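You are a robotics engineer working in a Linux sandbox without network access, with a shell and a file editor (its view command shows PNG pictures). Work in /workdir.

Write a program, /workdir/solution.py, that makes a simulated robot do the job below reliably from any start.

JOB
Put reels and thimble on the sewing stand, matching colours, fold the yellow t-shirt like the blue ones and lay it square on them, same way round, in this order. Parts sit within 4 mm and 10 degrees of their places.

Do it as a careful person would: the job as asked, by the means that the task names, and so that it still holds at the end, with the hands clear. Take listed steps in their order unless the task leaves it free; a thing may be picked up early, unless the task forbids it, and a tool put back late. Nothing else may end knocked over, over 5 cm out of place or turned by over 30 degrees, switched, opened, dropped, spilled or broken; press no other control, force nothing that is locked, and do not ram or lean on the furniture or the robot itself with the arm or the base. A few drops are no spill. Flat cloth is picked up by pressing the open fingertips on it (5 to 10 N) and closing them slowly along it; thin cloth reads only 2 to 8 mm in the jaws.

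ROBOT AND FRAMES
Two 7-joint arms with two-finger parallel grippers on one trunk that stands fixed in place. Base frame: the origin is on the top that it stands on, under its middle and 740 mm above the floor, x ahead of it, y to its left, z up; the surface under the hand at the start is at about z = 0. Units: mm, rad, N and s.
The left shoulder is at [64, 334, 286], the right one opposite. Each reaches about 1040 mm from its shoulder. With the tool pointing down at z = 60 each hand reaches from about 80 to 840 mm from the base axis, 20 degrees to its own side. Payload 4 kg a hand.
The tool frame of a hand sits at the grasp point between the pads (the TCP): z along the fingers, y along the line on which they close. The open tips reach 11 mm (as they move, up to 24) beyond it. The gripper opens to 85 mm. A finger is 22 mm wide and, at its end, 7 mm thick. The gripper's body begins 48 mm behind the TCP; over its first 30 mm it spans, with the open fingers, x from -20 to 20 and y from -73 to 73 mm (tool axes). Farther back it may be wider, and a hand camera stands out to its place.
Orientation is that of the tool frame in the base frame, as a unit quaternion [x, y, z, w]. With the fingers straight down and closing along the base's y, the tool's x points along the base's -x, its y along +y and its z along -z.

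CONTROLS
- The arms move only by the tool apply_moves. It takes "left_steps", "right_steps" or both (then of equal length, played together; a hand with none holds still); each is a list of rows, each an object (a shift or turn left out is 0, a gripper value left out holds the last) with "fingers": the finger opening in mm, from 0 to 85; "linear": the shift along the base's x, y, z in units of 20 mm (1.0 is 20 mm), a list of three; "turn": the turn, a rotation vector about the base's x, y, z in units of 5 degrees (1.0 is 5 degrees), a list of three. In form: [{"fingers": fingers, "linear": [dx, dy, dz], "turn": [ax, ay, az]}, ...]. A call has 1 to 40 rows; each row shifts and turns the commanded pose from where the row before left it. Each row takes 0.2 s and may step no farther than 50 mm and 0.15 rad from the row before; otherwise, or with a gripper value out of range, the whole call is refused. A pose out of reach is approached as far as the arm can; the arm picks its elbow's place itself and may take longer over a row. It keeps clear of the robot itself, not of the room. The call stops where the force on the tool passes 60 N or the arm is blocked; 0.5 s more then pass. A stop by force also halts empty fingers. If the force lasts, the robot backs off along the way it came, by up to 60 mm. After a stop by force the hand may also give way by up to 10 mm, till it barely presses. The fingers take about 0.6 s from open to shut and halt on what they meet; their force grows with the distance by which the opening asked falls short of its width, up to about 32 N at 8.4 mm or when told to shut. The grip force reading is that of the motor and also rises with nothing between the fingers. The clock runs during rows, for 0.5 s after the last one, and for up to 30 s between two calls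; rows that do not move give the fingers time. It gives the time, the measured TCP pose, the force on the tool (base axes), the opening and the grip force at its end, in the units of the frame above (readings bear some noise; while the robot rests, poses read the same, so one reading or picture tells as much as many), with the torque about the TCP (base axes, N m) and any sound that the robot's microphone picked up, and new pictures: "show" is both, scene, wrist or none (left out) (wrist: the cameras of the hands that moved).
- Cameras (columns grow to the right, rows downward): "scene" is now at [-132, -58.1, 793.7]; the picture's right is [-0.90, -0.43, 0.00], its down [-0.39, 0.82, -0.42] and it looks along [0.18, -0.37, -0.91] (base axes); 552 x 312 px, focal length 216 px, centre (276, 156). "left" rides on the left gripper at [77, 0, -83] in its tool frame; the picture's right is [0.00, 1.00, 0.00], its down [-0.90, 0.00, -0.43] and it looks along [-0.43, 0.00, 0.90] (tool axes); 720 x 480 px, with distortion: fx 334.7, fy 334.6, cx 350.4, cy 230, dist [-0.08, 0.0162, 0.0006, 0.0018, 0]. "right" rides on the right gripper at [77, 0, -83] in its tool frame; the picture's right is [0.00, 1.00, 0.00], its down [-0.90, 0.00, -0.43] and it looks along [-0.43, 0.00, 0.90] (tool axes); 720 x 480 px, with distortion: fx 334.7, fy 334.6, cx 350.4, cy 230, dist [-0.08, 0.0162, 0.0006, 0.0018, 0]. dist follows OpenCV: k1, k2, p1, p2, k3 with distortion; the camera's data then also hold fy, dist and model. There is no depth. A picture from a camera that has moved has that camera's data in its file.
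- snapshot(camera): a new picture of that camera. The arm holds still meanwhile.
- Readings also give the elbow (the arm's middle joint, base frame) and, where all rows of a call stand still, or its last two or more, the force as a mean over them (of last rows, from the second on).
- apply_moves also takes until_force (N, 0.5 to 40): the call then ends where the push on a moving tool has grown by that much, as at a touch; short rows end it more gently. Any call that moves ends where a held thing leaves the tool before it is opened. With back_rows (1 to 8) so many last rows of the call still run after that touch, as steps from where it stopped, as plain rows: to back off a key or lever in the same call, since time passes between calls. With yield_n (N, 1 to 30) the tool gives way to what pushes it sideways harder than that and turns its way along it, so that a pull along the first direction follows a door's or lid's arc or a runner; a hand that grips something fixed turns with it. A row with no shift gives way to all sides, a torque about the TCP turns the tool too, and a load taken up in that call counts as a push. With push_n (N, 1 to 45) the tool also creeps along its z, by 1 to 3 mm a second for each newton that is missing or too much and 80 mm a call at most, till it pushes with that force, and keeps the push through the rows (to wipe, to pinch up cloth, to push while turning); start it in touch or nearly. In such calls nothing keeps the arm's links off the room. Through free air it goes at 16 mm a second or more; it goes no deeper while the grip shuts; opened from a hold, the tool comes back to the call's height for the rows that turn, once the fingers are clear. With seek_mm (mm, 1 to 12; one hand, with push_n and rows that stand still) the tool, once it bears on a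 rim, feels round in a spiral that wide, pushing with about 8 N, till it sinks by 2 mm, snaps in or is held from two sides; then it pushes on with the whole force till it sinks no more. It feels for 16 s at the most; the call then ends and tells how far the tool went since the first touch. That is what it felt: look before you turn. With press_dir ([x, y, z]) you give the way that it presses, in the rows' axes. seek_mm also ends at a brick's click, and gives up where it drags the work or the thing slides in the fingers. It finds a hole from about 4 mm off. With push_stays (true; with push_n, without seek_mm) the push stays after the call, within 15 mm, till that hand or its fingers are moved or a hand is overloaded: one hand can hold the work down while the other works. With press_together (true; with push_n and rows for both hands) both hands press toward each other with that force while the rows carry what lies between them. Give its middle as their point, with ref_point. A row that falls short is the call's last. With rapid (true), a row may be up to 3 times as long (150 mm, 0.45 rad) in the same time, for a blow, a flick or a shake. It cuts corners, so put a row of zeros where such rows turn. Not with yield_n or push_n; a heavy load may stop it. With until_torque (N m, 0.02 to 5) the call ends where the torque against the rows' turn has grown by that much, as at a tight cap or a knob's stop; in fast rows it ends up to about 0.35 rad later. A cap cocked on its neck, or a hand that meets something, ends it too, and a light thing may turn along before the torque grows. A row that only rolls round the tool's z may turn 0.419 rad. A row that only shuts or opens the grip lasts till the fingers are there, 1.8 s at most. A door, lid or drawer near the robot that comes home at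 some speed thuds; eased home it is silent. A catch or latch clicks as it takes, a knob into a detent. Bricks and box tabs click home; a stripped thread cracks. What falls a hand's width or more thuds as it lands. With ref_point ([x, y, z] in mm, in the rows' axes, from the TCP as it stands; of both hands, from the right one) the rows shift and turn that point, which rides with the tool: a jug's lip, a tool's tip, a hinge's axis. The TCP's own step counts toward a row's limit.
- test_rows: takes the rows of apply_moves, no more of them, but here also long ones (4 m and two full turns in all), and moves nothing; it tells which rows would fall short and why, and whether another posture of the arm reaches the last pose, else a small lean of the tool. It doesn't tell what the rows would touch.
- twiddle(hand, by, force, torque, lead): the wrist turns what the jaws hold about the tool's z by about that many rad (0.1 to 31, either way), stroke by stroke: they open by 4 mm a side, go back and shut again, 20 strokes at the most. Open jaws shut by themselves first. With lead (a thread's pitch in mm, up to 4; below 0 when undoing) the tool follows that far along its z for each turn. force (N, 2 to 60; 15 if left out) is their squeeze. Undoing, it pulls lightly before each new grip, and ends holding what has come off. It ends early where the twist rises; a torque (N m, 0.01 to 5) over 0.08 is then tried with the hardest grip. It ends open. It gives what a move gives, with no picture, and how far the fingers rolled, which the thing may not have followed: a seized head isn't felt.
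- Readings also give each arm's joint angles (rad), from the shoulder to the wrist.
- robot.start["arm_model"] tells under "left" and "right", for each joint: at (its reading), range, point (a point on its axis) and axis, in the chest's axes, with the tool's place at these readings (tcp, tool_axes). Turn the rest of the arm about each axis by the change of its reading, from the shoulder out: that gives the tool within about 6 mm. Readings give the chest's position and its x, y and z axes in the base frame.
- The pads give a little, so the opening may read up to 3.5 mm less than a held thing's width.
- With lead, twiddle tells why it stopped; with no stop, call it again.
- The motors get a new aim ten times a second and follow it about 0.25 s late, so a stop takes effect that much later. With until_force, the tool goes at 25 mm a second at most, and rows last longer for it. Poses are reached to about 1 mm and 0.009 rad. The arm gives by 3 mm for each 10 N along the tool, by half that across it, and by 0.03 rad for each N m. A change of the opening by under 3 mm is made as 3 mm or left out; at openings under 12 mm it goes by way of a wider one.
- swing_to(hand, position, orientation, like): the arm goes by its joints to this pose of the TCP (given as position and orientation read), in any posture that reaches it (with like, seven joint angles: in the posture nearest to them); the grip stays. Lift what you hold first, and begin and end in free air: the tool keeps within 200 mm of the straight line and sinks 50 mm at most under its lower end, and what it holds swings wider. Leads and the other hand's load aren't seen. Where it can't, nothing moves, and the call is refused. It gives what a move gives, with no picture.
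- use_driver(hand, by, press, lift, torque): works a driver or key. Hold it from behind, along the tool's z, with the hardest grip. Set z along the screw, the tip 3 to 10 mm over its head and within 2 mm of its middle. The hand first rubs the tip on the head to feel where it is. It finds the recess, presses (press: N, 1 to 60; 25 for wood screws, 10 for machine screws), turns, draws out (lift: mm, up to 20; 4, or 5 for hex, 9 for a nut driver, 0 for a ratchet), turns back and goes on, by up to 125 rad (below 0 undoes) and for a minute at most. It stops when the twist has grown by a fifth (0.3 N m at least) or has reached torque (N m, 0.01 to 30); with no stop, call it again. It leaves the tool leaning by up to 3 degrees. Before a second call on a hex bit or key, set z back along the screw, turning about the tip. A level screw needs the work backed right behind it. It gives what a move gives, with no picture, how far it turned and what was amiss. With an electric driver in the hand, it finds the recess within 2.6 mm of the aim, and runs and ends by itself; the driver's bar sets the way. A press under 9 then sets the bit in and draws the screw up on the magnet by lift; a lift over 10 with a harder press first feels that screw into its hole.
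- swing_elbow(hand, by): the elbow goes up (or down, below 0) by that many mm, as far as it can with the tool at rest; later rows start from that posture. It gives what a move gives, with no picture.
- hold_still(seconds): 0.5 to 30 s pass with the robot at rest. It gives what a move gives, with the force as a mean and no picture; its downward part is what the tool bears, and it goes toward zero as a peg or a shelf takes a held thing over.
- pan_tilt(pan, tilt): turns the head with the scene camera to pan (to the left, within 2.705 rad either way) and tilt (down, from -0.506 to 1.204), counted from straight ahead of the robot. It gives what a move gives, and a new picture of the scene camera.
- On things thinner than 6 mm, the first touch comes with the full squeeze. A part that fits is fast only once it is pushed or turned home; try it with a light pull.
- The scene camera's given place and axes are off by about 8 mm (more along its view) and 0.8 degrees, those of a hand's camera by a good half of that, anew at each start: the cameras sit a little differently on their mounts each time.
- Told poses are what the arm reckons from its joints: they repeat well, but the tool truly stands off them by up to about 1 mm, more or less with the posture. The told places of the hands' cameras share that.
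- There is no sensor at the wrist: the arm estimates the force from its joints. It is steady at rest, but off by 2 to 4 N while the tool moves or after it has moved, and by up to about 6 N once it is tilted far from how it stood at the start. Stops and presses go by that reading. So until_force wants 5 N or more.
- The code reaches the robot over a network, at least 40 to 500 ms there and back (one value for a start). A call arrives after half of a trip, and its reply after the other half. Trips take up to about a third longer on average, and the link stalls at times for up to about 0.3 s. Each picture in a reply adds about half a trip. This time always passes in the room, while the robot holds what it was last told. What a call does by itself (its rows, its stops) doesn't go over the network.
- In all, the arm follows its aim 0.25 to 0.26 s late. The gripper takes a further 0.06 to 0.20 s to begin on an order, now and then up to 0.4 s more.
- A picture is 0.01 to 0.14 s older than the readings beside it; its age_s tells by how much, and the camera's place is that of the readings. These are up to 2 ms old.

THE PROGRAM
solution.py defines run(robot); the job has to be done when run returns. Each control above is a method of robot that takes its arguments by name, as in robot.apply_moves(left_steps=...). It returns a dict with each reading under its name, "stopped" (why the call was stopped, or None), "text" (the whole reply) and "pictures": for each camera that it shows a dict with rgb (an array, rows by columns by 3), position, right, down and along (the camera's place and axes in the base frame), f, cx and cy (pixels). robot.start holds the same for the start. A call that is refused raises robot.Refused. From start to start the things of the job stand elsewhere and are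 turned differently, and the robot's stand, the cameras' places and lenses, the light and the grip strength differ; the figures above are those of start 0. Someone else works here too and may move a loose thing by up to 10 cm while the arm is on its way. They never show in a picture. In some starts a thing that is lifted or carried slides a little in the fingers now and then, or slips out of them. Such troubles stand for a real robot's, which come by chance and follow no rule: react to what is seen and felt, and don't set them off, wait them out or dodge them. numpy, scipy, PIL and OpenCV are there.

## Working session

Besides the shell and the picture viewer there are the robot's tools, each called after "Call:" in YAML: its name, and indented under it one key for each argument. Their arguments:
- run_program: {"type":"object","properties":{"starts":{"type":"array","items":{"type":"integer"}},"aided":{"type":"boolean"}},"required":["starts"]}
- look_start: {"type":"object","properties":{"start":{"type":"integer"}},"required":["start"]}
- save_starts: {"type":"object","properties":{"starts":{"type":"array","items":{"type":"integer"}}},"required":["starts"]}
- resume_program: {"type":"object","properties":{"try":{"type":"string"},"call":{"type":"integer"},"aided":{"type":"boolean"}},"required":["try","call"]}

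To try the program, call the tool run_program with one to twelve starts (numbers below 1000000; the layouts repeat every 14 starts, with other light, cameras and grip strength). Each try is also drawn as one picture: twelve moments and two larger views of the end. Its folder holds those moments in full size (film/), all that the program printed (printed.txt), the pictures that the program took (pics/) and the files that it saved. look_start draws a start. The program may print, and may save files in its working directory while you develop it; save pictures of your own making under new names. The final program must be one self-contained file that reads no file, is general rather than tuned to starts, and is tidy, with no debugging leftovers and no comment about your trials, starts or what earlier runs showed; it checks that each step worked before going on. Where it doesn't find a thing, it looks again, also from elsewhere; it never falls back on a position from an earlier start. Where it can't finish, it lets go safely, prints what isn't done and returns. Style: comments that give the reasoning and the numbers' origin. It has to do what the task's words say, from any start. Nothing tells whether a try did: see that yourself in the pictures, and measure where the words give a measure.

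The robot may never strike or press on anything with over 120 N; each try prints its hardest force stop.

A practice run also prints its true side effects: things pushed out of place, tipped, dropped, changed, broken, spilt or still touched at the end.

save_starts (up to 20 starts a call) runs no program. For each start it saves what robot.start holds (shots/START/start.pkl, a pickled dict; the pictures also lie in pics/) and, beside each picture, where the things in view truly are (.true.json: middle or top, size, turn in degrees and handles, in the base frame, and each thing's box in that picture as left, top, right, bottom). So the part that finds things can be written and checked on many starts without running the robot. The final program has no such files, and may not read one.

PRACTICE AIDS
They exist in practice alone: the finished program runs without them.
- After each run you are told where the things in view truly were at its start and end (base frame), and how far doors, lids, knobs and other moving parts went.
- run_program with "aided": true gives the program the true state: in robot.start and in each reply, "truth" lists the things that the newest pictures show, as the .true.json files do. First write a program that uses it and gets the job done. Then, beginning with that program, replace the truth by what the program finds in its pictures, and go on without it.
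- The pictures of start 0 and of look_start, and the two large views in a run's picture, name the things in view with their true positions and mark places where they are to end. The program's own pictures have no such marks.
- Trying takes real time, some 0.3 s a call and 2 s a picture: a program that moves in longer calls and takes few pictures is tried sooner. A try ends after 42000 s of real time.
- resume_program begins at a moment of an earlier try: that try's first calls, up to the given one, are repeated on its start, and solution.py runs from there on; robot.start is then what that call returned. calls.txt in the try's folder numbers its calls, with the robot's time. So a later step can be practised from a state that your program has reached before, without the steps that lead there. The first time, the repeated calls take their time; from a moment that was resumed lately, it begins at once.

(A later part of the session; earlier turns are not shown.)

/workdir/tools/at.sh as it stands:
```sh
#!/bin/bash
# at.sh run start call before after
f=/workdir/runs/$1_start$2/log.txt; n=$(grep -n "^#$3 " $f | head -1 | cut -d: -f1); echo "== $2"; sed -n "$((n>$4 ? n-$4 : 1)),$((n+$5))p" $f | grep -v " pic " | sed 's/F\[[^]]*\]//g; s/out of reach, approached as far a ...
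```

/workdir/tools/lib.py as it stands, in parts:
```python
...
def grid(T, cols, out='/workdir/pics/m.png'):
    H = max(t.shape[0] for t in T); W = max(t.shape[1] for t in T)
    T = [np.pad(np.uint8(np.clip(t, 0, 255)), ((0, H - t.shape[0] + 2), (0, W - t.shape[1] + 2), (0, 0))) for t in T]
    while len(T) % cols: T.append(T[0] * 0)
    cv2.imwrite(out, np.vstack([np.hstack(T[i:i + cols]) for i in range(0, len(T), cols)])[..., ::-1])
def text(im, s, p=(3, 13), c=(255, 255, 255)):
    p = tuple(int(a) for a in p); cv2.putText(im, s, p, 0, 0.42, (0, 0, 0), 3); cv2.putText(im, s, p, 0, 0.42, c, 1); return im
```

View /workdir/pics/m.png

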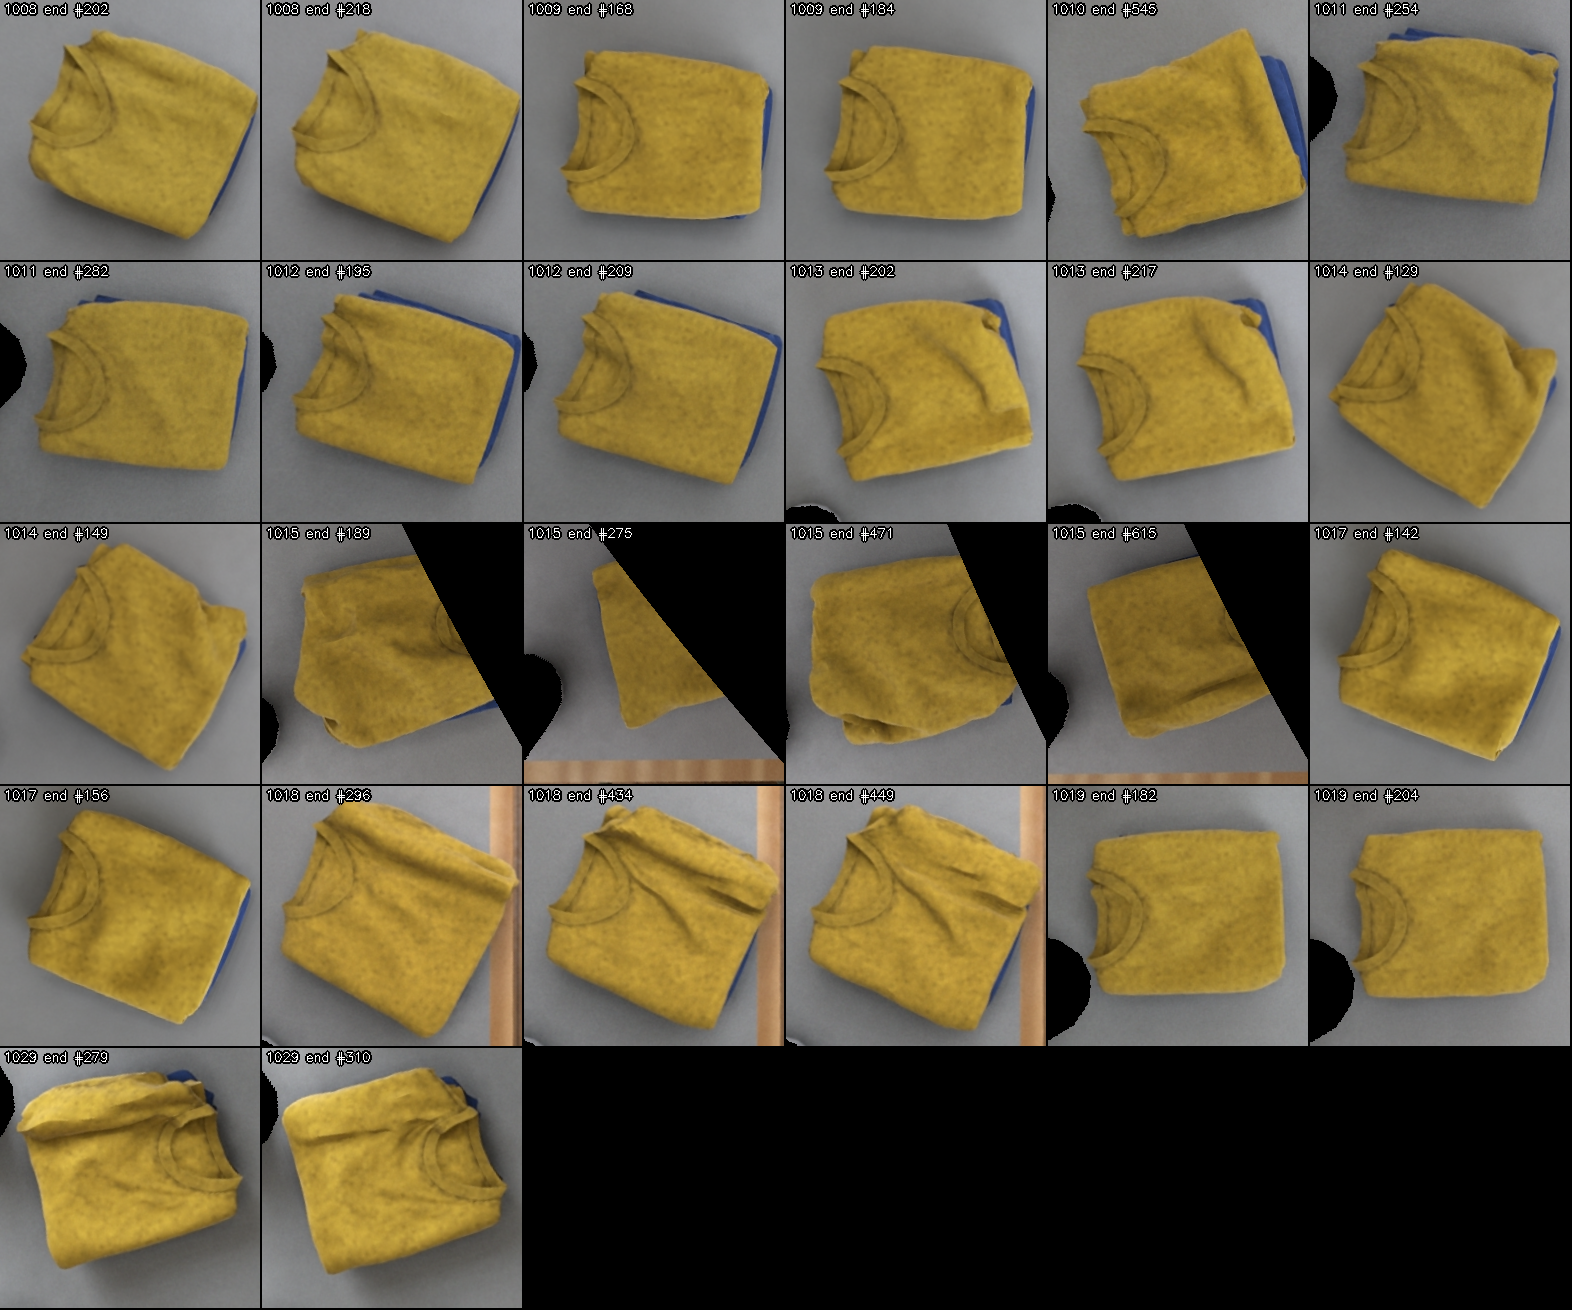

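```bash
cd /workdir && for c in 189 275 471 615; do tools/at.sh 028 1015 $c 5 1; done; ls runs/028_start1015 | grep _end; ls runs/028_start1010 | grep -E "trail|after" | grep png | head -30 | tr '\n' ' '; tools/at.sh 028 1010 224 24 3
```

```text
== 1015
#184 let_go 3 t606 +1.4 r17 l:[329,-133,160] w29.6  q[0.8,0.6,-0.4,1.5,0.1,0.9,1.8] r:[205,-223,136] w28.0  q[0.1,0.6,0.5,2.3,-0.7,1.2,-1.8]  
#185 lay 10 t609 +3.0 r4 l:[415,-108,202] w29.6  q[0.9,0.6,0.0,1.4,-0.1,1.1,0.8] r:[279,-244,182] w31.2  q[0.1,0.5,0.2,1.9,-0.3,1.4,-1.3]  
#186 lay 10 t612 +3.0 r2 l:[493,-85,239] w29.6  q[0.9,0.7,0.3,1.0,-0.2,1.4,-0.1] r:[340,-262,225] w31.2  q[0.2,0.3,-0.0,1.8,-0.0,1.4,-0.7]  
#187 lay 10 t615 +3.0 r2 l:[300,-24,317] w29.6  q[1.3,0.3,0.4,1.5,-0.1,1.4,-0.8] r:[308,-324,315] w31.2  q[-0.0,0.2,-0.0,1.7,-0.0,1.7,-0.0]  
#188 make_way 9 t618 +3.1 r2 r:[339,-684,379] w31.2  q[-0.6,0.3,0.4,1.2,-0.1,1.6,0.1]  
#189 look_from 7 t621 +2.3 r2 l:[165,-256,370] w85.2  q[1.7,0.6,0.5,0.9,-0.2,1.5,-1.8]  
== 1015
#270 lay 24 t928 +5.9 r65 l:[168,-179,80] w4.8  q[1.6,0.7,0.2,1.8,0.2,0.5,-1.9] r:[324,-147,81] w4.8  q[0.7,0.5,0.2,2.2,-0.4,0.6,0.1]  
#271 let_go 1 t929 +1.4 r17 l:[168,-179,79] w30.0  q[1.6,0.7,0.2,1.8,0.2,0.5,-1.9] r:[324,-147,80] w30.0  q[0.7,0.5,0.2,2.2,-0.4,0.6,0.1]  
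#272 let_go 3 t931 +1.5 r12 l:[155,-171,158] w30.0  q[1.7,0.5,0.2,1.7,0.2,0.7,-1.9] r:[329,-150,160] w30.0  q[0.7,0.3,0.3,2.1,-0.2,0.9,-0.0]  
#273 lay 8 t934 +2.6 r2 l:[301,-12,317] w30.0  q[1.0,0.3,0.1,1.5,-0.0,1.4,-0.9] r:[308,-312,316] w30.0  q[0.5,0.2,0.5,1.7,-0.1,1.7,0.1]  
#274 make_way 9 t937 +3.7 r2 r:[340,-681,380] w30.0  q[-0.4,0.4,0.9,1.2,-0.3,1.6,0.3]  
#275 look_from 7 t940 +2.5 r3 l:[165,-252,371] w85.2  q[1.4,0.5,0.1,1.1,-0.2,1.3,-1.9]  
== 1015
#466 raise_elbow:swing_elbow 0 t1628 +1.5 r2 l:[336,-139,161] w30.4  q[0.7,0.7,-0.4,1.4,0.1,1.1,1.8]  ['left hand : row 1']
#467 lay 10 t1630 +2.9 r2 l:[417,-114,200] w30.4  q[0.8,0.7,-0.1,1.3,-0.0,1.1,0.9] r:[276,-242,179] w30.4  q[0.0,0.5,0.1,2.0,-0.3,1.4,-1.3]  
#468 lay 10 t1634 +3.0 r2 l:[499,-89,240] w30.4  q[0.9,0.8,0.2,1.0,-0.2,1.4,-0.1] r:[339,-260,225] w30.0  q[0.1,0.3,-0.1,1.8,0.0,1.4,-0.7]  
#469 lay 10 t1636 +3.0 r2 l:[300,-26,317] w30.4  q[1.2,0.3,0.4,1.5,-0.1,1.4,-0.9] r:[307,-326,316] w30.4  q[-0.1,0.2,-0.1,1.7,0.0,1.7,-0.0]  
#470 make_way 9 t1640 +3.7 r2 r:[341,-682,379] w30.4  q[-0.7,0.3,0.3,1.2,-0.1,1.6,0.1]  
#471 look_from 6 t1642 +2.0 r2 l:[164,-253,370] w85.2  q[1.7,0.6,0.4,0.9,-0.0,1.5,-1.7]  
== 1015
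#610 let_go 3 t2157 +1.5 r15 l:[194,-266,141] w30.4  q[1.4,0.6,0.2,2.0,-2.4,0.3,-2.2] r:[352,-271,160] w30.4  q[-0.0,0.3,-0.4,2.1,0.3,0.9,2.8]  
#611 lay 16 t2162 +4.4 r3 l:[200,-230,183] w30.4  q[1.1,0.7,0.3,1.9,-1.5,1.0,-1.5] r:[366,-307,202] w30.4  q[0.0,0.2,-0.2,2.0,0.2,1.1,1.8]  
#612 lay 15 t2166 +3.8 r2 l:[198,-203,231] w30.4  q[1.2,0.6,0.4,1.4,-0.8,1.3,-1.2] r:[377,-343,241] w30.4  q[0.0,0.2,0.0,1.9,0.0,1.2,0.8]  
#613 lay 15 t2170 +3.9 r2 l:[300,-126,318] w30.4  q[1.3,0.5,0.5,1.2,-0.2,1.5,-0.9] r:[306,-428,316] w30.4  q[-0.2,0.2,0.3,1.7,-0.0,1.7,0.5]  
#614 make_way 8 t2172 +2.8 r2 r:[340,-683,378] w30.4  q[-0.5,0.4,0.6,1.2,-0.2,1.6,0.2]  
#615 look_from 5 t2174 +2.1 r2 l:[164,-251,370] w85.2  q[1.8,0.4,0.6,1.2,-0.2,1.2,-1.7]  
v051_left_end.json
v051_left_end.png
v069_left_end.json
v069_left_end.png
v117_left_end.json
v117_left_end.png
v155_left_end.json
v155_left_end.png
v024_right_trail.png v025_left_trail.png v026_right_trail.png v027_left_trail.png v036_right_trail.png v037_left_trail.png v042_right_trail.png v043_left_trail.png v048_right_trail.png v049_left_trail.png v050_right_trail.png v051_left_trail.png v059_right_after.png v060_left_after.png v061_right_after.png v062_left_after.png v063_right_trail.png v064_left_trail.png v065_right_after.png v066_left_after.png v067_right_after.png v068_left_after.png v069_right_trail.png v070_left_trail.png v071_right_after.png v072_left_after.png v073_right_after.png v074_left_after.png v075_right_trail.png v076_left_trail.png == 1010
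#206 lay 21 t679 +3.4 r34 l:[200,147,337] w6.1  q[-0.2,-0.0,-0.6,1.9,-0.3,1.6,2.4] r:[345,179,338] w6.5  q[0.8,0.6,-0.4,0.9,-0.0,1.5,-0.8] stopped in row 13 (left hand): the arm was blocked (arm near the other arm) ['stops so far: 1']
   TROUBLE stopped in row 13 (left hand): the arm was blocked (arm near the other arm); the commanded pose is now the measured one
#207 put_down 1 t680 +1.2 r10 r:[345,179,338] w30.3  q[0.8,0.6,-0.4,0.9,-0.0,1.5,-0.8]  ['stops so far: 1']
#208 unjam 2 t682 +1.9 r18 r:[397,218,385] w30.3  q[0.9,1.0,-0.3,0.1,0.0,2.0,-0.8]  ['right hand : row 2 (row 2: joint 4, 6 at its end (1 is at the shoulder); short by 9.0 mm and 0.0 rad)', 'stops so far: 1']
#209 unjam:swing_to 0 t686 +4.0 r34 r:[508,-376,380] w30.3  q[-0.1,0.3,-0.0,1.2,0.0,1.6,-0.0]  ['stops so far: 1']
#210 persist 11 t690 +3.7 r28 l:[265,-65,430] w5.1  q[0.3,0.3,-0.5,1.4,-0.5,1.4,0.8] r:[448,-502,350] w84.7  q[-0.4,0.3,0.0,1.4,-0.0,1.5,0.4]  ['stops so far: 1']
#211 persist 11 t693 +3.5 r26 l:[328,-302,534] w5.1  q[1.2,0.6,-0.0,0.4,0.0,1.6,-1.2] r:[382,-642,317] w84.7  q[-0.7,0.3,0.1,1.4,-0.0,1.4,0.8]  ['stops so far: 1']
#212 persist 11 t696 +3.1 r27 l:[331,-161,88] w4.8  q[1.1,0.8,-0.0,1.4,0.0,1.0,-1.1] r:[382,-642,317] w84.7  q[-0.7,0.3,0.1,1.4,-0.0,1.4,0.8]  ['stops so far: 1']
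#213 let_go 1 t698 +1.6 r14 l:[331,-161,87] w29.9  q[1.1,0.8,-0.0,1.4,0.0,1.0,-1.1] r:[382,-642,317] w30.3  q[-0.7,0.3,0.1,1.4,-0.0,1.4,0.8]  ['stops so far: 1']
#214 let_go 3 t699 +1.4 r10 l:[331,-161,168] w29.9  q[1.1,0.7,-0.0,1.3,0.0,1.1,-1.1] r:[382,-642,397] w30.3  q[-0.7,0.3,0.1,1.2,-0.0,1.6,0.8]  ['stops so far: 1']
#215 overlook 6 t702 +2.4 r9 l:[414,-172,380] w85.3  q[1.0,0.8,0.0,0.4,-0.0,1.9,-1.0] r:[414,-451,380] w85.3  q[-0.3,0.2,0.0,1.4,-0.0,1.7,0.3]  ['stops so far: 1']
#216 overlook 3 t704 +2.0 r2 l:[378,-50,381] w85.3  q[0.9,0.4,-0.0,1.1,0.0,1.6,-0.9] r:[379,-331,380] w85.3  q[-0.1,0.2,-0.1,1.4,0.0,1.8,-0.0]  ['stops so far: 1']
   STAGE grab 4327
#217 make_way 7 t707 +3.5 r2 l:[490,195,381] w85.3  q[0.3,0.3,0.0,1.2,-0.0,1.6,0.0]  ['stops so far: 1']
#218 approach 6 t709 +2.1 r1 r:[306,-189,177] w45.2  q[0.2,0.2,-0.2,2.1,-0.0,1.0,-0.5]  ['stops so far: 1']
#219 grab 3 t711 +1.6 r7 r:[304,-190,67] w45.6  q[0.4,0.4,-0.1,2.4,0.2,0.4,-0.7]  ['stops so far: 1']
#220 grab 11 t714 +2.7 r36 r:[305,-190,41] w45.9  q[0.4,0.5,-0.1,2.4,0.2,0.3,-0.7] stopped in row 9 (right hand): TOUCH ['stops so far: 1']
#221 grab 1 t716 +2.2 r42 r:[305,-188,42] w13.9  q[0.4,0.5,-0.1,2.4,0.2,0.2,-0.7]  ['stops so far: 1']
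#222 trail 8 t719 +3.2 r49 l:[358,-110,258] w85.3  q[1.0,0.6,-0.0,1.2,0.0,1.3,-1.0] r:[335,-354,252] w12.9  q[-0.2,0.2,-0.2,1.8,0.0,1.4,0.0]  ['stops so far: 1']
#223 trail 7 t722 +3.1 r35 l:[382,136,346] w85.3  q[0.6,0.2,0.0,1.5,-0.0,1.5,-0.5] r:[334,-110,376] w12.2  q[0.4,0.2,-0.4,1.4,0.1,1.7,-0.8]  ['stops so far: 1']
#224 trail 13 t726 +4.2 r58 l:[381,-190,238] w85.3  q[1.0,0.8,-0.0,0.9,0.0,1.5,-1.0] r:[331,-582,186] w12.2  q[-0.8,0.3,-0.0,1.9,0.0,0.9,0.7]  ['stops so far: 1']
   TROUBLE a shirt is not to be seen
```

```bash
cd /workdir && cat src/c_camera.py; cat tools/lib.py
```

```text
# ---------------------------------------------------------------- cameras

# What a pixel shows, as bits so that a test can allow several; 0 is a hidden pixel.
GREY, DARK, WOOD, BROWN, RED, GREEN, BLUE, YELLOW = (1 << k for k in range(8))
ANY = 255


def kinds(colour):
    """Sorts colours by limits that lie midway between those of the things of the job."""
    red, green, light = np.moveaxis(colour, -1, 0)
    woody = (red > 0.09) & (red + green > 0.24)
    yellow = (green - 1.5 * red > 0.24) & (red > -0.05) & (green > 0.3)  # cloth and brass: less red than wood
    return np.uint8(np.select(
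        [green < -0.22, red - green > 0.3, yellow, (red < -0.12) & (green > 0.02),
         woody & (light > -0.25), woody, light < -0.6],
        [BLUE, RED, YELLOW, GREEN, WOOD, BROWN, DARK], GREY))


def sample(image, uv):
    """Bilinear samples of a picture at an array of (column, row) pairs."""
    grid = np.float32(uv).reshape(len(uv), -1, 2)
    values = cv2.remap(image, grid, None, cv2.INTER_LINEAR, borderMode=cv2.BORDER_REPLICATE)
    return values.reshape(uv.shape[:-1] + image.shape[2:])


def outline(corners, spacing, closed=True):
    """Evenly spread points along a polygon, and the direction of the edge at each."""
    corners = np.asarray(corners, float)
    points, directions = [], []
    for a, b in zip(corners, np.roll(corners, -1, 0) if closed else corners[1:]):
        count = max(int(round(norm(b - a) / spacing)), 1)
        points += [a + (b - a) * (k + 0.5) / count for k in range(count)]
        directions += [unit(b - a)] * count
    return np.array(points), np.array(directions)


class View:
    """A picture with its camera's pose and lens."""

    def __init__(self, picture):
        self.rgb = np.float32(picture["rgb"])
        self.eye = vec(*picture["position"])
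        self.R = Rot.from_matrix(np.array([picture[k] for k in ("right", "down", "along")]).T).as_matrix()
        self.focal = vec(picture["f"], picture.get("fy", picture["f"]))
        self.centre = vec(picture["cx"], picture["cy"])
        self.dist = vec(*picture.get("dist", [0] * 5))
        # Colours are kept as log(R/G), log(G/B) and log brightness, each taken
        # against the picture's grey parts: that removes colour cast and exposure.
        logs = np.log(cv2.GaussianBlur(self.rgb, (0, 0), 0.8) + 4)
        self.colour = np.dstack([logs[..., 0] - logs[..., 1], logs[..., 1] - logs[..., 2], logs.max(2)])
        some = self.colour[::4, ::4].reshape(-1, 3)
        grey = some[(np.abs(some[:, :2]).max(1) < 0.25) & (some[:, 2] > np.percentile(some[:, 2], 30))]
        self.colour -= np.median(grey, 0) if len(grey) > 200 else np.float32([0, 0, 4.9])
        glare = logs[..., 0] > np.log(250)     # where red is overexposed, there is more of it than it reads
        self.colour[glare, 0] = np.maximum(self.colour[glare, 0], 0)
        self.kinds = np.pad(kinds(self.colour)[3:-3, 3:-3], 3)

    def corrected(self, fix):
        """The same picture from a camera that is shifted by fix[:3] and turned by fix[3:] in its own axes."""
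        view = copy(self)
        view.eye = self.eye + self.R @ fix[:3]
        view.R = self.R @ Rot.from_rotvec(fix[3:]).as_matrix()
        return view

    def _bend(self, xy):
        k1, k2, p1, p2, k3 = self.dist
        x, y = xy[..., 0], xy[..., 1]
        r = np.minimum(x * x + y * y, 4)  # the polynomial only holds inside the picture
        radial = r * (k1 + r * (k2 + r * k3))
        return np.stack([x * radial + 2 * p1 * x * y + p2 * (r + 2 * x * x),
                         y * radial + 2 * p2 * x * y + p1 * (r + 2 * y * y)], -1)

    def project(self, points):
        local = (points - self.eye) @ self.R
        xy = np.clip(local[..., :2] / np.maximum(local[..., 2:], 1e-3), -8, 8)
        return (xy + self._bend(xy)) * self.focal + self.centre

    def rays(self, uv):
        xy = bent = (np.asarray(uv, float) - self.centre) / self.focal
        for _ in range(6):
            xy = bent - self._bend(xy)
        return unit(np.concatenate([xy, np.ones_like(xy[..., :1])], -1) @ self.R.T)

    def ground(self, uv, z=0.0):
        """The points at height z that these pixels show."""
        rays = self.rays(uv)
        return self.eye + rays * (z - self.eye[2]) / np.minimum(rays[..., 2:], -0.05)

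    def shows(self, uv):
        """The kind of each pixel."""
        height, width = self.kinds.shape
        return self.kinds[np.clip(np.int32(uv[..., 1] + 0.5), 0, height - 1),
                          np.clip(np.int32(uv[..., 0] + 0.5), 0, width - 1)]

    def cover(self, corners):
        """Hides what lies behind a convex thing."""
        ahead = corners[(corners - self.eye) @ self.R[:, 2] > 5]
        if len(ahead) > 2:
            cv2.fillConvexPoly(self.kinds, cv2.convexHull(np.int32(self.project(ahead))), 0)

    def hide(self, centres, radii):
        """Hides what lies behind a chain of balls."""
        depth = (centres - self.eye) @ self.R[:, 2]
        ring = np.array([toward(a) for a in np.arange(0, 6.2, 0.5)])
        for k in range(len(centres) - 1):
            if depth[k:k + 2].min() > 40:
                rims = [c + r * ring @ tool_axes(c - self.eye, self.R[:, 0]).T
                        for c, r in zip(centres[k:k + 2], radii[k:k + 2])]
                self.cover(np.vstack(rims))


# A hand camera is off by about 4.5 mm and 0.45 degrees (data sheet).
MOUNT_ERROR = vec(4.5, 4.5, 6, 0.008, 0.008, 0.008)
# Edges of one wide-open finger in the tool frame, each running so that the lighter
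# side is on the same hand.  The finger is 22 mm wide and 7 mm thick, stands
# 42.5 mm off the axis and ends 11 mm beyond the TCP; its corners are rounded by
# about 0.7 mm.  The first three edges frame its light flank beside 2 mm of rubber;
# the others are the rubber's outline.
PAD_EDGES = (((10.3, 49.8, -0.6), (10.3, 49.8, -24.6)), ((10.3, 49, -25.6), (10.3, 45, -25.6)),
             ((10.3, 44.55, -24.6), (10.3, 44.55, 7.4)),
             ((6.3, 42.5, 10.4), (-6.7, 42.5, 10.4)), ((-11, 42.7, 4.4), (-11, 42.7, -24.6)))


def mount_fix(view, light, tcp, R):
    """How a hand camera truly sits, from where the dark pads are in `light`, its mean log picture."""
    share = np.linspace(0, 1, 10)[:, None]
    edges = np.array([vec(*a) + share * (vec(*b) - a) for a, b in PAD_EDGES])
    pads = [tcp + (edges * (1, side, 1)) @ R.T for side in (1, -1)]

    def refine(fix):
        for span, step in ((42, 1.0), (4, 0.25), (1.5, 0.125)):
            shifts = np.mgrid[-span:span + step:step, -span:span + step:step].reshape(2, -1).T[:, None]
            found, total = [], 0
            for side, pad in zip((1, -1), pads):
                uv = view.corrected(fix).project(pad)
                outward = (side * unit(np.gradient(uv, axis=1))[..., ::-1] * (-1, 1)).reshape(-1, 2)
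                spots = uv.reshape(-1, 2) + shifts
                contrast = sample(light, spots + 1.2 * outward) - sample(light, spots - 1.2 * outward)
                scores = (contrast / np.sqrt(np.abs(contrast) + 0.05)).sum(1)
                found.append(spots[scores.argmax()].mean(0))
                total += scores.max()

            def misfit(x):
                shown = [view.corrected(x * MOUNT_ERROR).project(pad).mean((0, 1)) for pad in pads]
                return np.append((np.array(shown) - found) / 0.4, x)

            fix = least_squares(misfit, fix / MOUNT_ERROR).x * MOUNT_ERROR
        return -total, fix

    # A shift along the view changes the pads' size, which sliding the edges about cannot undo.
    return cheapest(refine(vec(0, 0, along, 0, 0, 0)) for along in (-10, 0, 10))[1]


class Eyes:
    """Takes pictures, corrects the hand cameras' poses and masks the robot itself."""

    def __init__(self, body):
        self.body = body
        self.lights = {h: [] for h in HANDS}
        self.fix = {h: np.zeros(6) for h in HANDS}
        self.leaflet = np.zeros((0, 3))
        for hand in HANDS:
            self.view(hand, body.state["pictures"][hand])

    def look(self, camera):
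        return self.view(camera, self.body.call("snapshot", camera=camera)["pictures"][camera])

    def view(self, camera, picture):
        body, view = self.body, View(picture)
        if camera in HANDS:
            tcp, R, half = body.position(camera), body.axes(camera), body.opening(camera) / 2
            if half > 42 and len(self.lights[camera]) < 6:
                # In the mean of several pictures the background blurs and the pads stay sharp.
                self.lights[camera].append(view.colour[..., 2])
                self.fix[camera] = mount_fix(view, np.mean(self.lights[camera], 0), tcp, R)
            view = view.corrected(self.fix[camera])
            for side in (1, -1):
                finger = np.array([(0, half + 4, finger_reach(2 * half) - 6), (0, half + 7, -22),
                                   (0, half + 10, -40), (0, 50, -70), (0, 0, -75)])
                view.hide(tcp + (finger * (1, side, 1)) @ R.T, (13, 15, 20, 30, 36))
            view.kinds[430:] = 0
        for hand, arm in body.arm.items():
            balls = body.balls(hand)
            chain = [0, 3, 6] if hand == camera else [0, 3, 6, 8, 12, 15, 13, 14, 16, 17]
            view.hide(np.vstack([at(arm.shoulder, 30), arm.shoulder, balls[chain]]),
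                      np.append((50, 55), arm.radius[chain] + 12))
        view.hide(np.array([(25, 0, 40), (10, 0, 110), *map(on_mast, (200, 450, 650))]), (62, 62, 28, 28, 28))
        view.cover(self.leaflet)
        return view


class Plan:
    """A view from straight above, put together from pictures, of what lies at one height."""

    BEND = 20.0     # radius with which the shirt hangs over an edge

    def __init__(self, views, middle, half, cell=2.0, z=4.0, brink=np.inf):
        self.cell, self.z = cell, z
        self.corner = middle[:2] - half
        counts = np.int_(2 * np.broadcast_to(half, 2) / cell)
        self.points = self.world(np.mgrid[:counts[0], :counts[1]].T)
        self.colour = np.zeros(self.points.shape, np.float32)
        best = np.zeros(self.points.shape[:2])
        # What hangs down beyond x = brink is drawn as if it lay flat.
        over = np.maximum(self.points[..., :1] - brink, 0)
        angle = np.minimum(over / self.BEND, np.pi / 2)
        normals = np.sin(angle) * X + np.cos(angle) * UP
        surface = self.points + self.BEND * (normals - UP) - over * X - (over - self.BEND * angle) * UP
        for view in views:
            uv, sight = view.project(surface), view.eye - surface
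            sharpness = view.focal[0] * np.maximum((sight * normals).sum(-1), 0) ** 2 / norm(sight) ** 3
            sharpness *= view.shows(uv) > 0
            self.colour[sharpness > best] = sample(view.colour, uv)[sharpness > best]
            best = np.maximum(best, sharpness)
        self.kinds = kinds(self.colour) * (best > 0)

    def world(self, cells):
        xy = self.corner + self.cell * np.asarray(cells, float)
        return np.concatenate([xy, np.full_like(xy[..., :1], self.z)], -1)

    def cells(self, points):
        return (points[..., :2] - self.corner) / self.cell

    def patch(self, mask):
        """The largest connected part of a mask, without holes."""
        labels, count = ndimage.label(ndimage.binary_opening(mask))
        if not count:
            return labels > 0
        return ndimage.binary_fill_holes(labels == np.bincount(labels[labels > 0]).argmax())

    def contour(self, mask):
        found = cv2.findContours(np.uint8(mask), cv2.RETR_EXTERNAL, cv2.CHAIN_APPROX_NONE)[0]
        return self.world(max(found, key=len)[:, 0])
import glob, sys
for _f in sorted(glob.glob('/workdir/src/[a-z]_*.py')): exec(compile(open(_f).read(), _f, 'exec'))
def load(f):
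    """picture saved by Spy -> View, json"""
    f = f.rsplit('.', 1)[0]; j = json.load(open(f + '.json')); pic = dict(j['cam'], rgb=cv2.imread(f + '.png')[..., ::-1].copy())
    return View(pic), j
def tool(st, h): return vec(*st[h + '_position']), Rot.from_quat(st[h + '_orientation']).as_matrix()
def grid(T, cols, out='/workdir/pics/m.png'):
    H = max(t.shape[0] for t in T); W = max(t.shape[1] for t in T)
    T = [np.pad(np.uint8(np.clip(t, 0, 255)), ((0, H - t.shape[0] + 2), (0, W - t.shape[1] + 2), (0, 0))) for t in T]
    while len(T) % cols: T.append(T[0] * 0)
    cv2.imwrite(out, np.vstack([np.hstack(T[i:i + cols]) for i in range(0, len(T), cols)])[..., ::-1])
def text(im, s, p=(3, 13), c=(255, 255, 255)):
    p = tuple(int(a) for a in p); cv2.putText(im, s, p, 0, 0.42, (0, 0, 0), 3); cv2.putText(im, s, p, 0, 0.42, c, 1); return im
```

```bash
cd /workdir && cat > /tmp/a.py <<'E'
exec(open('/workdir/tools/lib.py').read())
F=['028_start1015/v051_left_end','028_start1015/v069_left_end','028_start1015/v155_left_end','028_start1010/v061_right_after','028_start1010/v063_right_trail','028_start1010/v064_left_trail']
grid([text(cv2.resize(cv2.imread('/workdir/runs/'+f+'.png')[...,::-1],None,fx=.72,fy=.72).copy(),f) for f in F],3)
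E
python3 /tmp/a.py; grep -E "grab 1 |grab 1[0-9] |grab 2[0-9] " runs/028_start1010/log.txt | sed 's/F\[[^]]*\]//g; s/q\[[^]]*\]//g' | cut -c1-110
```

```text
#79 grab 11 t198 +2.4 r42 r:[285,-256,44] w45.2   stopped in row 8 (right hand): TOUCH 
#80 grab 1 t200 +2.3 r56 r:[286,-256,44] w6.8    
#157 grab 11 t487 +3.3 r26 l:[269,-285,29] w42.2   stopped in row 11 (left hand): TOUCH 
#158 grab 1 t489 +2.0 r29 l:[268,-285,31] w8.2    
#220 grab 11 t714 +2.7 r36 r:[305,-190,41] w45.9   stopped in row 9 (right hand): TOUCH ['stops so far: 1']
#221 grab 1 t716 +2.2 r42 r:[305,-188,42] w13.9    ['stops so far: 1']
#234 grab 11 t756 +2.8 r29 r:[340,-464,38] w44.5   stopped in row 9 (right hand): TOUCH ['stops so far: 1']
#235 grab 1 t758 +2.7 r42 r:[340,-464,39] w15.6    ['stops so far: 1']
#248 grab 11 t796 +2.8 r26 r:[328,-465,38] w43.9   stopped in row 10 (right hand): TOUCH ['stops so far: 1']
#249 grab 1 t798 +2.0 r28 r:[328,-465,40] w16.0    ['stops so far: 1']
#262 grab 11 t837 +2.7 r28 r:[334,-457,39] w43.9   stopped in row 9 (right hand): TOUCH ['stops so far: 1']
#263 grab 1 t840 +2.6 r38 r:[335,-457,40] w15.0    ['stops so far: 1']
#276 grab 11 t875 +2.7 r28 r:[337,-463,37] w44.5   stopped in row 10 (right hand): TOUCH ['stops so far: 1']
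#277 grab 1 t877 +2.1 r31 r:[337,-462,39] w17.7    ['stops so far: 1']
#290 grab 11 t916 +2.8 r29 r:[325,-466,37] w37.1   stopped in row 10 (right hand): TOUCH ['stops so far: 1']
#291 grab 1 t918 +1.9 r28 r:[326,-466,38] w16.7    ['stops so far: 1']
#304 grab 11 t958 +2.9 r31 r:[340,-468,34] w44.5   stopped in row 10 (right hand): TOUCH ['stops so far: 1']
#305 grab 1 t961 +2.4 r36 r:[340,-467,37] w17.7    ['stops so far: 1']
#318 grab 11 t999 +2.7 r27 r:[334,-443,38] w43.9   stopped in row 10 (right hand): TOUCH ['stops so far: 1']
#319 grab 1 t1002 +2.9 r41 r:[334,-443,39] w10.5    ['stops so far: 1']
#332 grab 11 t1040 +2.4 r31 r:[332,-434,45] w36.7   stopped in row 8 (right hand): TOUCH ['stops so far: 1']
#333 grab 1 t1041 +1.9 r32 r:[331,-434,46] w9.9    ['stops so far: 1']
#446 grab 11 t1408 +3.2 r13 r:[333,-314,24] w45.2   stopped in row 11 (right hand): TOUCH ['stops so far: 1']
#447 grab 1 t1414 +5.8 r67 r:[334,-313,26] w8.2    ['stops so far: 1']
#549 grab 24 t1792 +4.0 r19 r:[217,26,70] w45.2   stopped in row 16 (right hand): TOUCH ['stops so far: 1']
#550 grab 1 t1798 +5.8 r87 r:[217,27,71] w6.1    ['stops so far: 1']
```

View /workdir/pics/m.png

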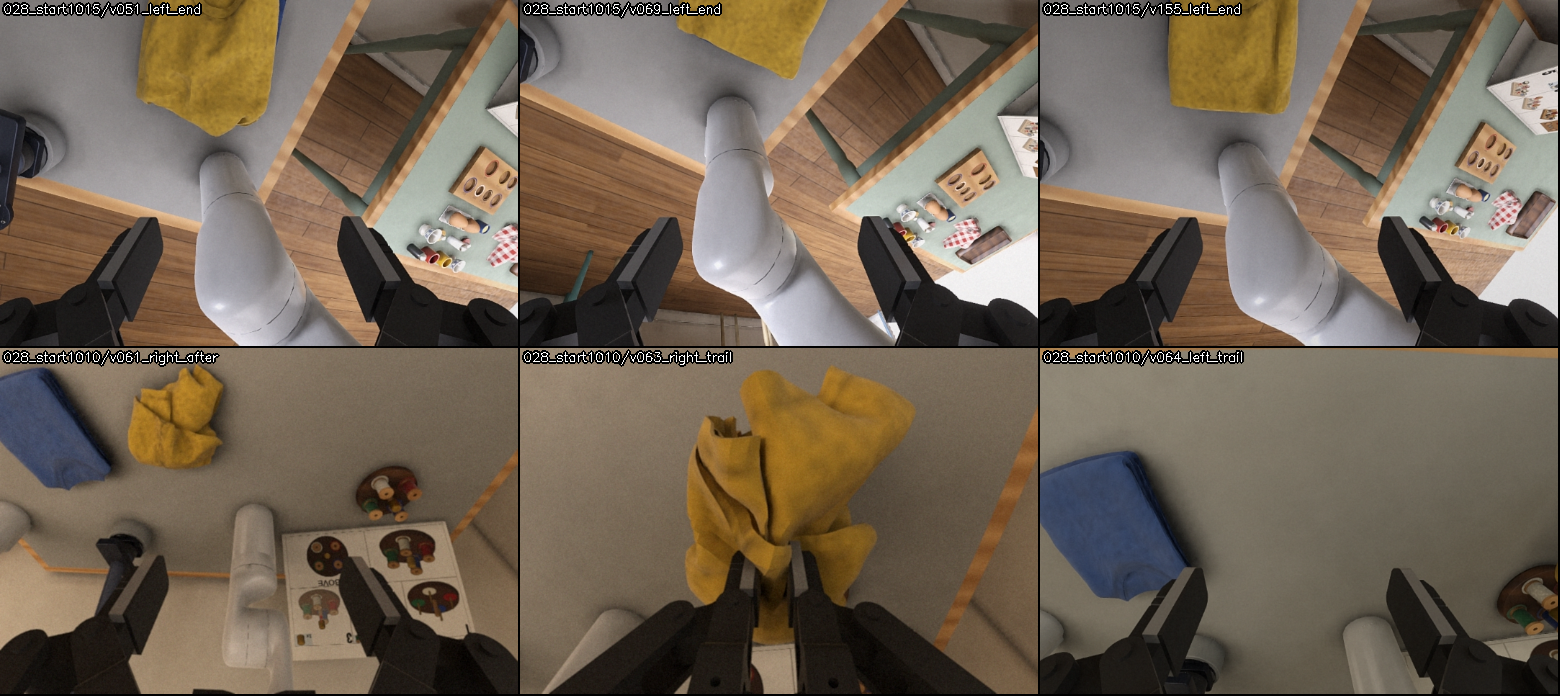

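```bash
cd /workdir && HALF=250,290 CELL=2.0 COLS=6 python3 tools/ortho.py 028 spread,flatten,halve 1010; grep -E "STAGE|COLLAR|LENGTH|HEM" runs/028_start1010/log.txt | sed 's/\[[^]]*\]//g' | tr -s ' ' | tr '\n' ' ' | sed 's/STAGE/\n/g' | cut -c1-150; ls runs/028_start1010 | grep -v '^v[0-9]'
```

```text
 
 push 201  
 grab 209  
 spread 632  LENGTH 495  COLLAR 0.97 0.003; 0.64 0.003; 0.62 -0.000; 0.58 0.006;  
 flatten 1096  LENGTH 457  COLLAR 0.58 -0.004;  HEM 0.83 111868.0  
 halve 1464  COLLAR 0.85 0.010; 0.68 0.000; 0.58 0.000; 0.56 -0.001;  HEM 0.35 73828.0  
 spread 1792  LENGTH 441  COLLAR 0.61 -0.003;  HEM 0.41 68552.0  
 spread 2299  LENGTH 540  
 grab 2779  
 spread 3154  LENGTH 557  COLLAR 1.74 0.004; 0.73 0.002; 0.62 -0.002;  
 flatten 3507  LENGTH 399  COLLAR 0.59 0.007; 0.55 0.004;  HEM 0.71 116996.0  
 halve 3735  
 finish 3902  
 grab 4327  
 grab 4713  
 grab 5040  
 grab 5368  
 grab 5674  
 grab 5994  
 grab 6347  
 grab 6723  
 grab 7030  
 spread 7348  LENGTH 506  COLLAR 0.53 0.000;  HEM 0.79 103764.0  
 spread 7688  LENGTH 478  COLLAR 0.64 -0.001; 0.55 0.000;  HEM 0.79 106676.0  
 spread 8117  LENGTH 502  COLLAR 0.57 0.004;  HEM 0.82 103924.0  
 spread 8535  LENGTH 476  COLLAR 0.57 -0.000;  HEM 0.82 104748.0  
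 spread 8907  LENGTH 467  COLLAR 0.54 0.000;  HEM 0.84 107616.0  COLLAR 0.58 0.002;  HEM 0.87 106696.0  COLLAR 0.58 0.000;  HEM 0.86 106708.0  
 grab 9362  
 spread 9640  LENGTH 502  COLLAR 1.44 -0.000; 0.83 0.005; 0.61 0.005; 0.58 0.000; 0.55 0.000;  
 flatten 10007  LENGTH 421  COLLAR 0.58 -0.000;  HEM 0.62 102640.0  
 halve 10264  COLLAR 0.68 0.002; 0.65 -0.002; 0.65 -0.002;  HEM 0.52 74096.0  
 spread 10623  LENGTH 524  COLLAR 1.54 0.005; 0.67 -0.003; 0.61 -0.002; 0.60 0.009;  
 flatten 10961  LENGTH 378  COLLAR 0.66 0.024; 0.60 -0.001; 0.56 0.002;  HEM 0.8 121588.0  
 halve 11354  
 finish 11590  
 grab 11934  
 spread 12277  LENGTH 501  COLLAR 0.85 -0.004;  HEM 0.3 94432.0  
 spread 12681  LENGTH 490  COLLAR 0.57 -0.003;  HEM 0.78 99356.0  
 spread 13089  LENGTH 475  COLLAR 0.69 0.002; 0.58 0.004; 0.56 -0.005; 0.56 0.001;  HEM 0.78 83532.0  
 spread 13464  LENGTH 507  COLLAR 0.69 0.001; 0.57 0.001;  HEM 0.85 105120.0  
 spread 13797  LENGTH 499  COLLAR 0.56 -0.004;  HEM 0.85 108624.0  
 spread 14142  LENGTH 494  COLLAR 0.62 0.004; 0.60 0.002;  HEM 0.88 108308.0  
 spread 14478  LENGTH 510  COLLAR 0.69 -0.001;  HEM 0.83 107088.0  
 spread 14940 
calls.txt
film
film.png
log.txt
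pics
printed.txt
solution.py
```

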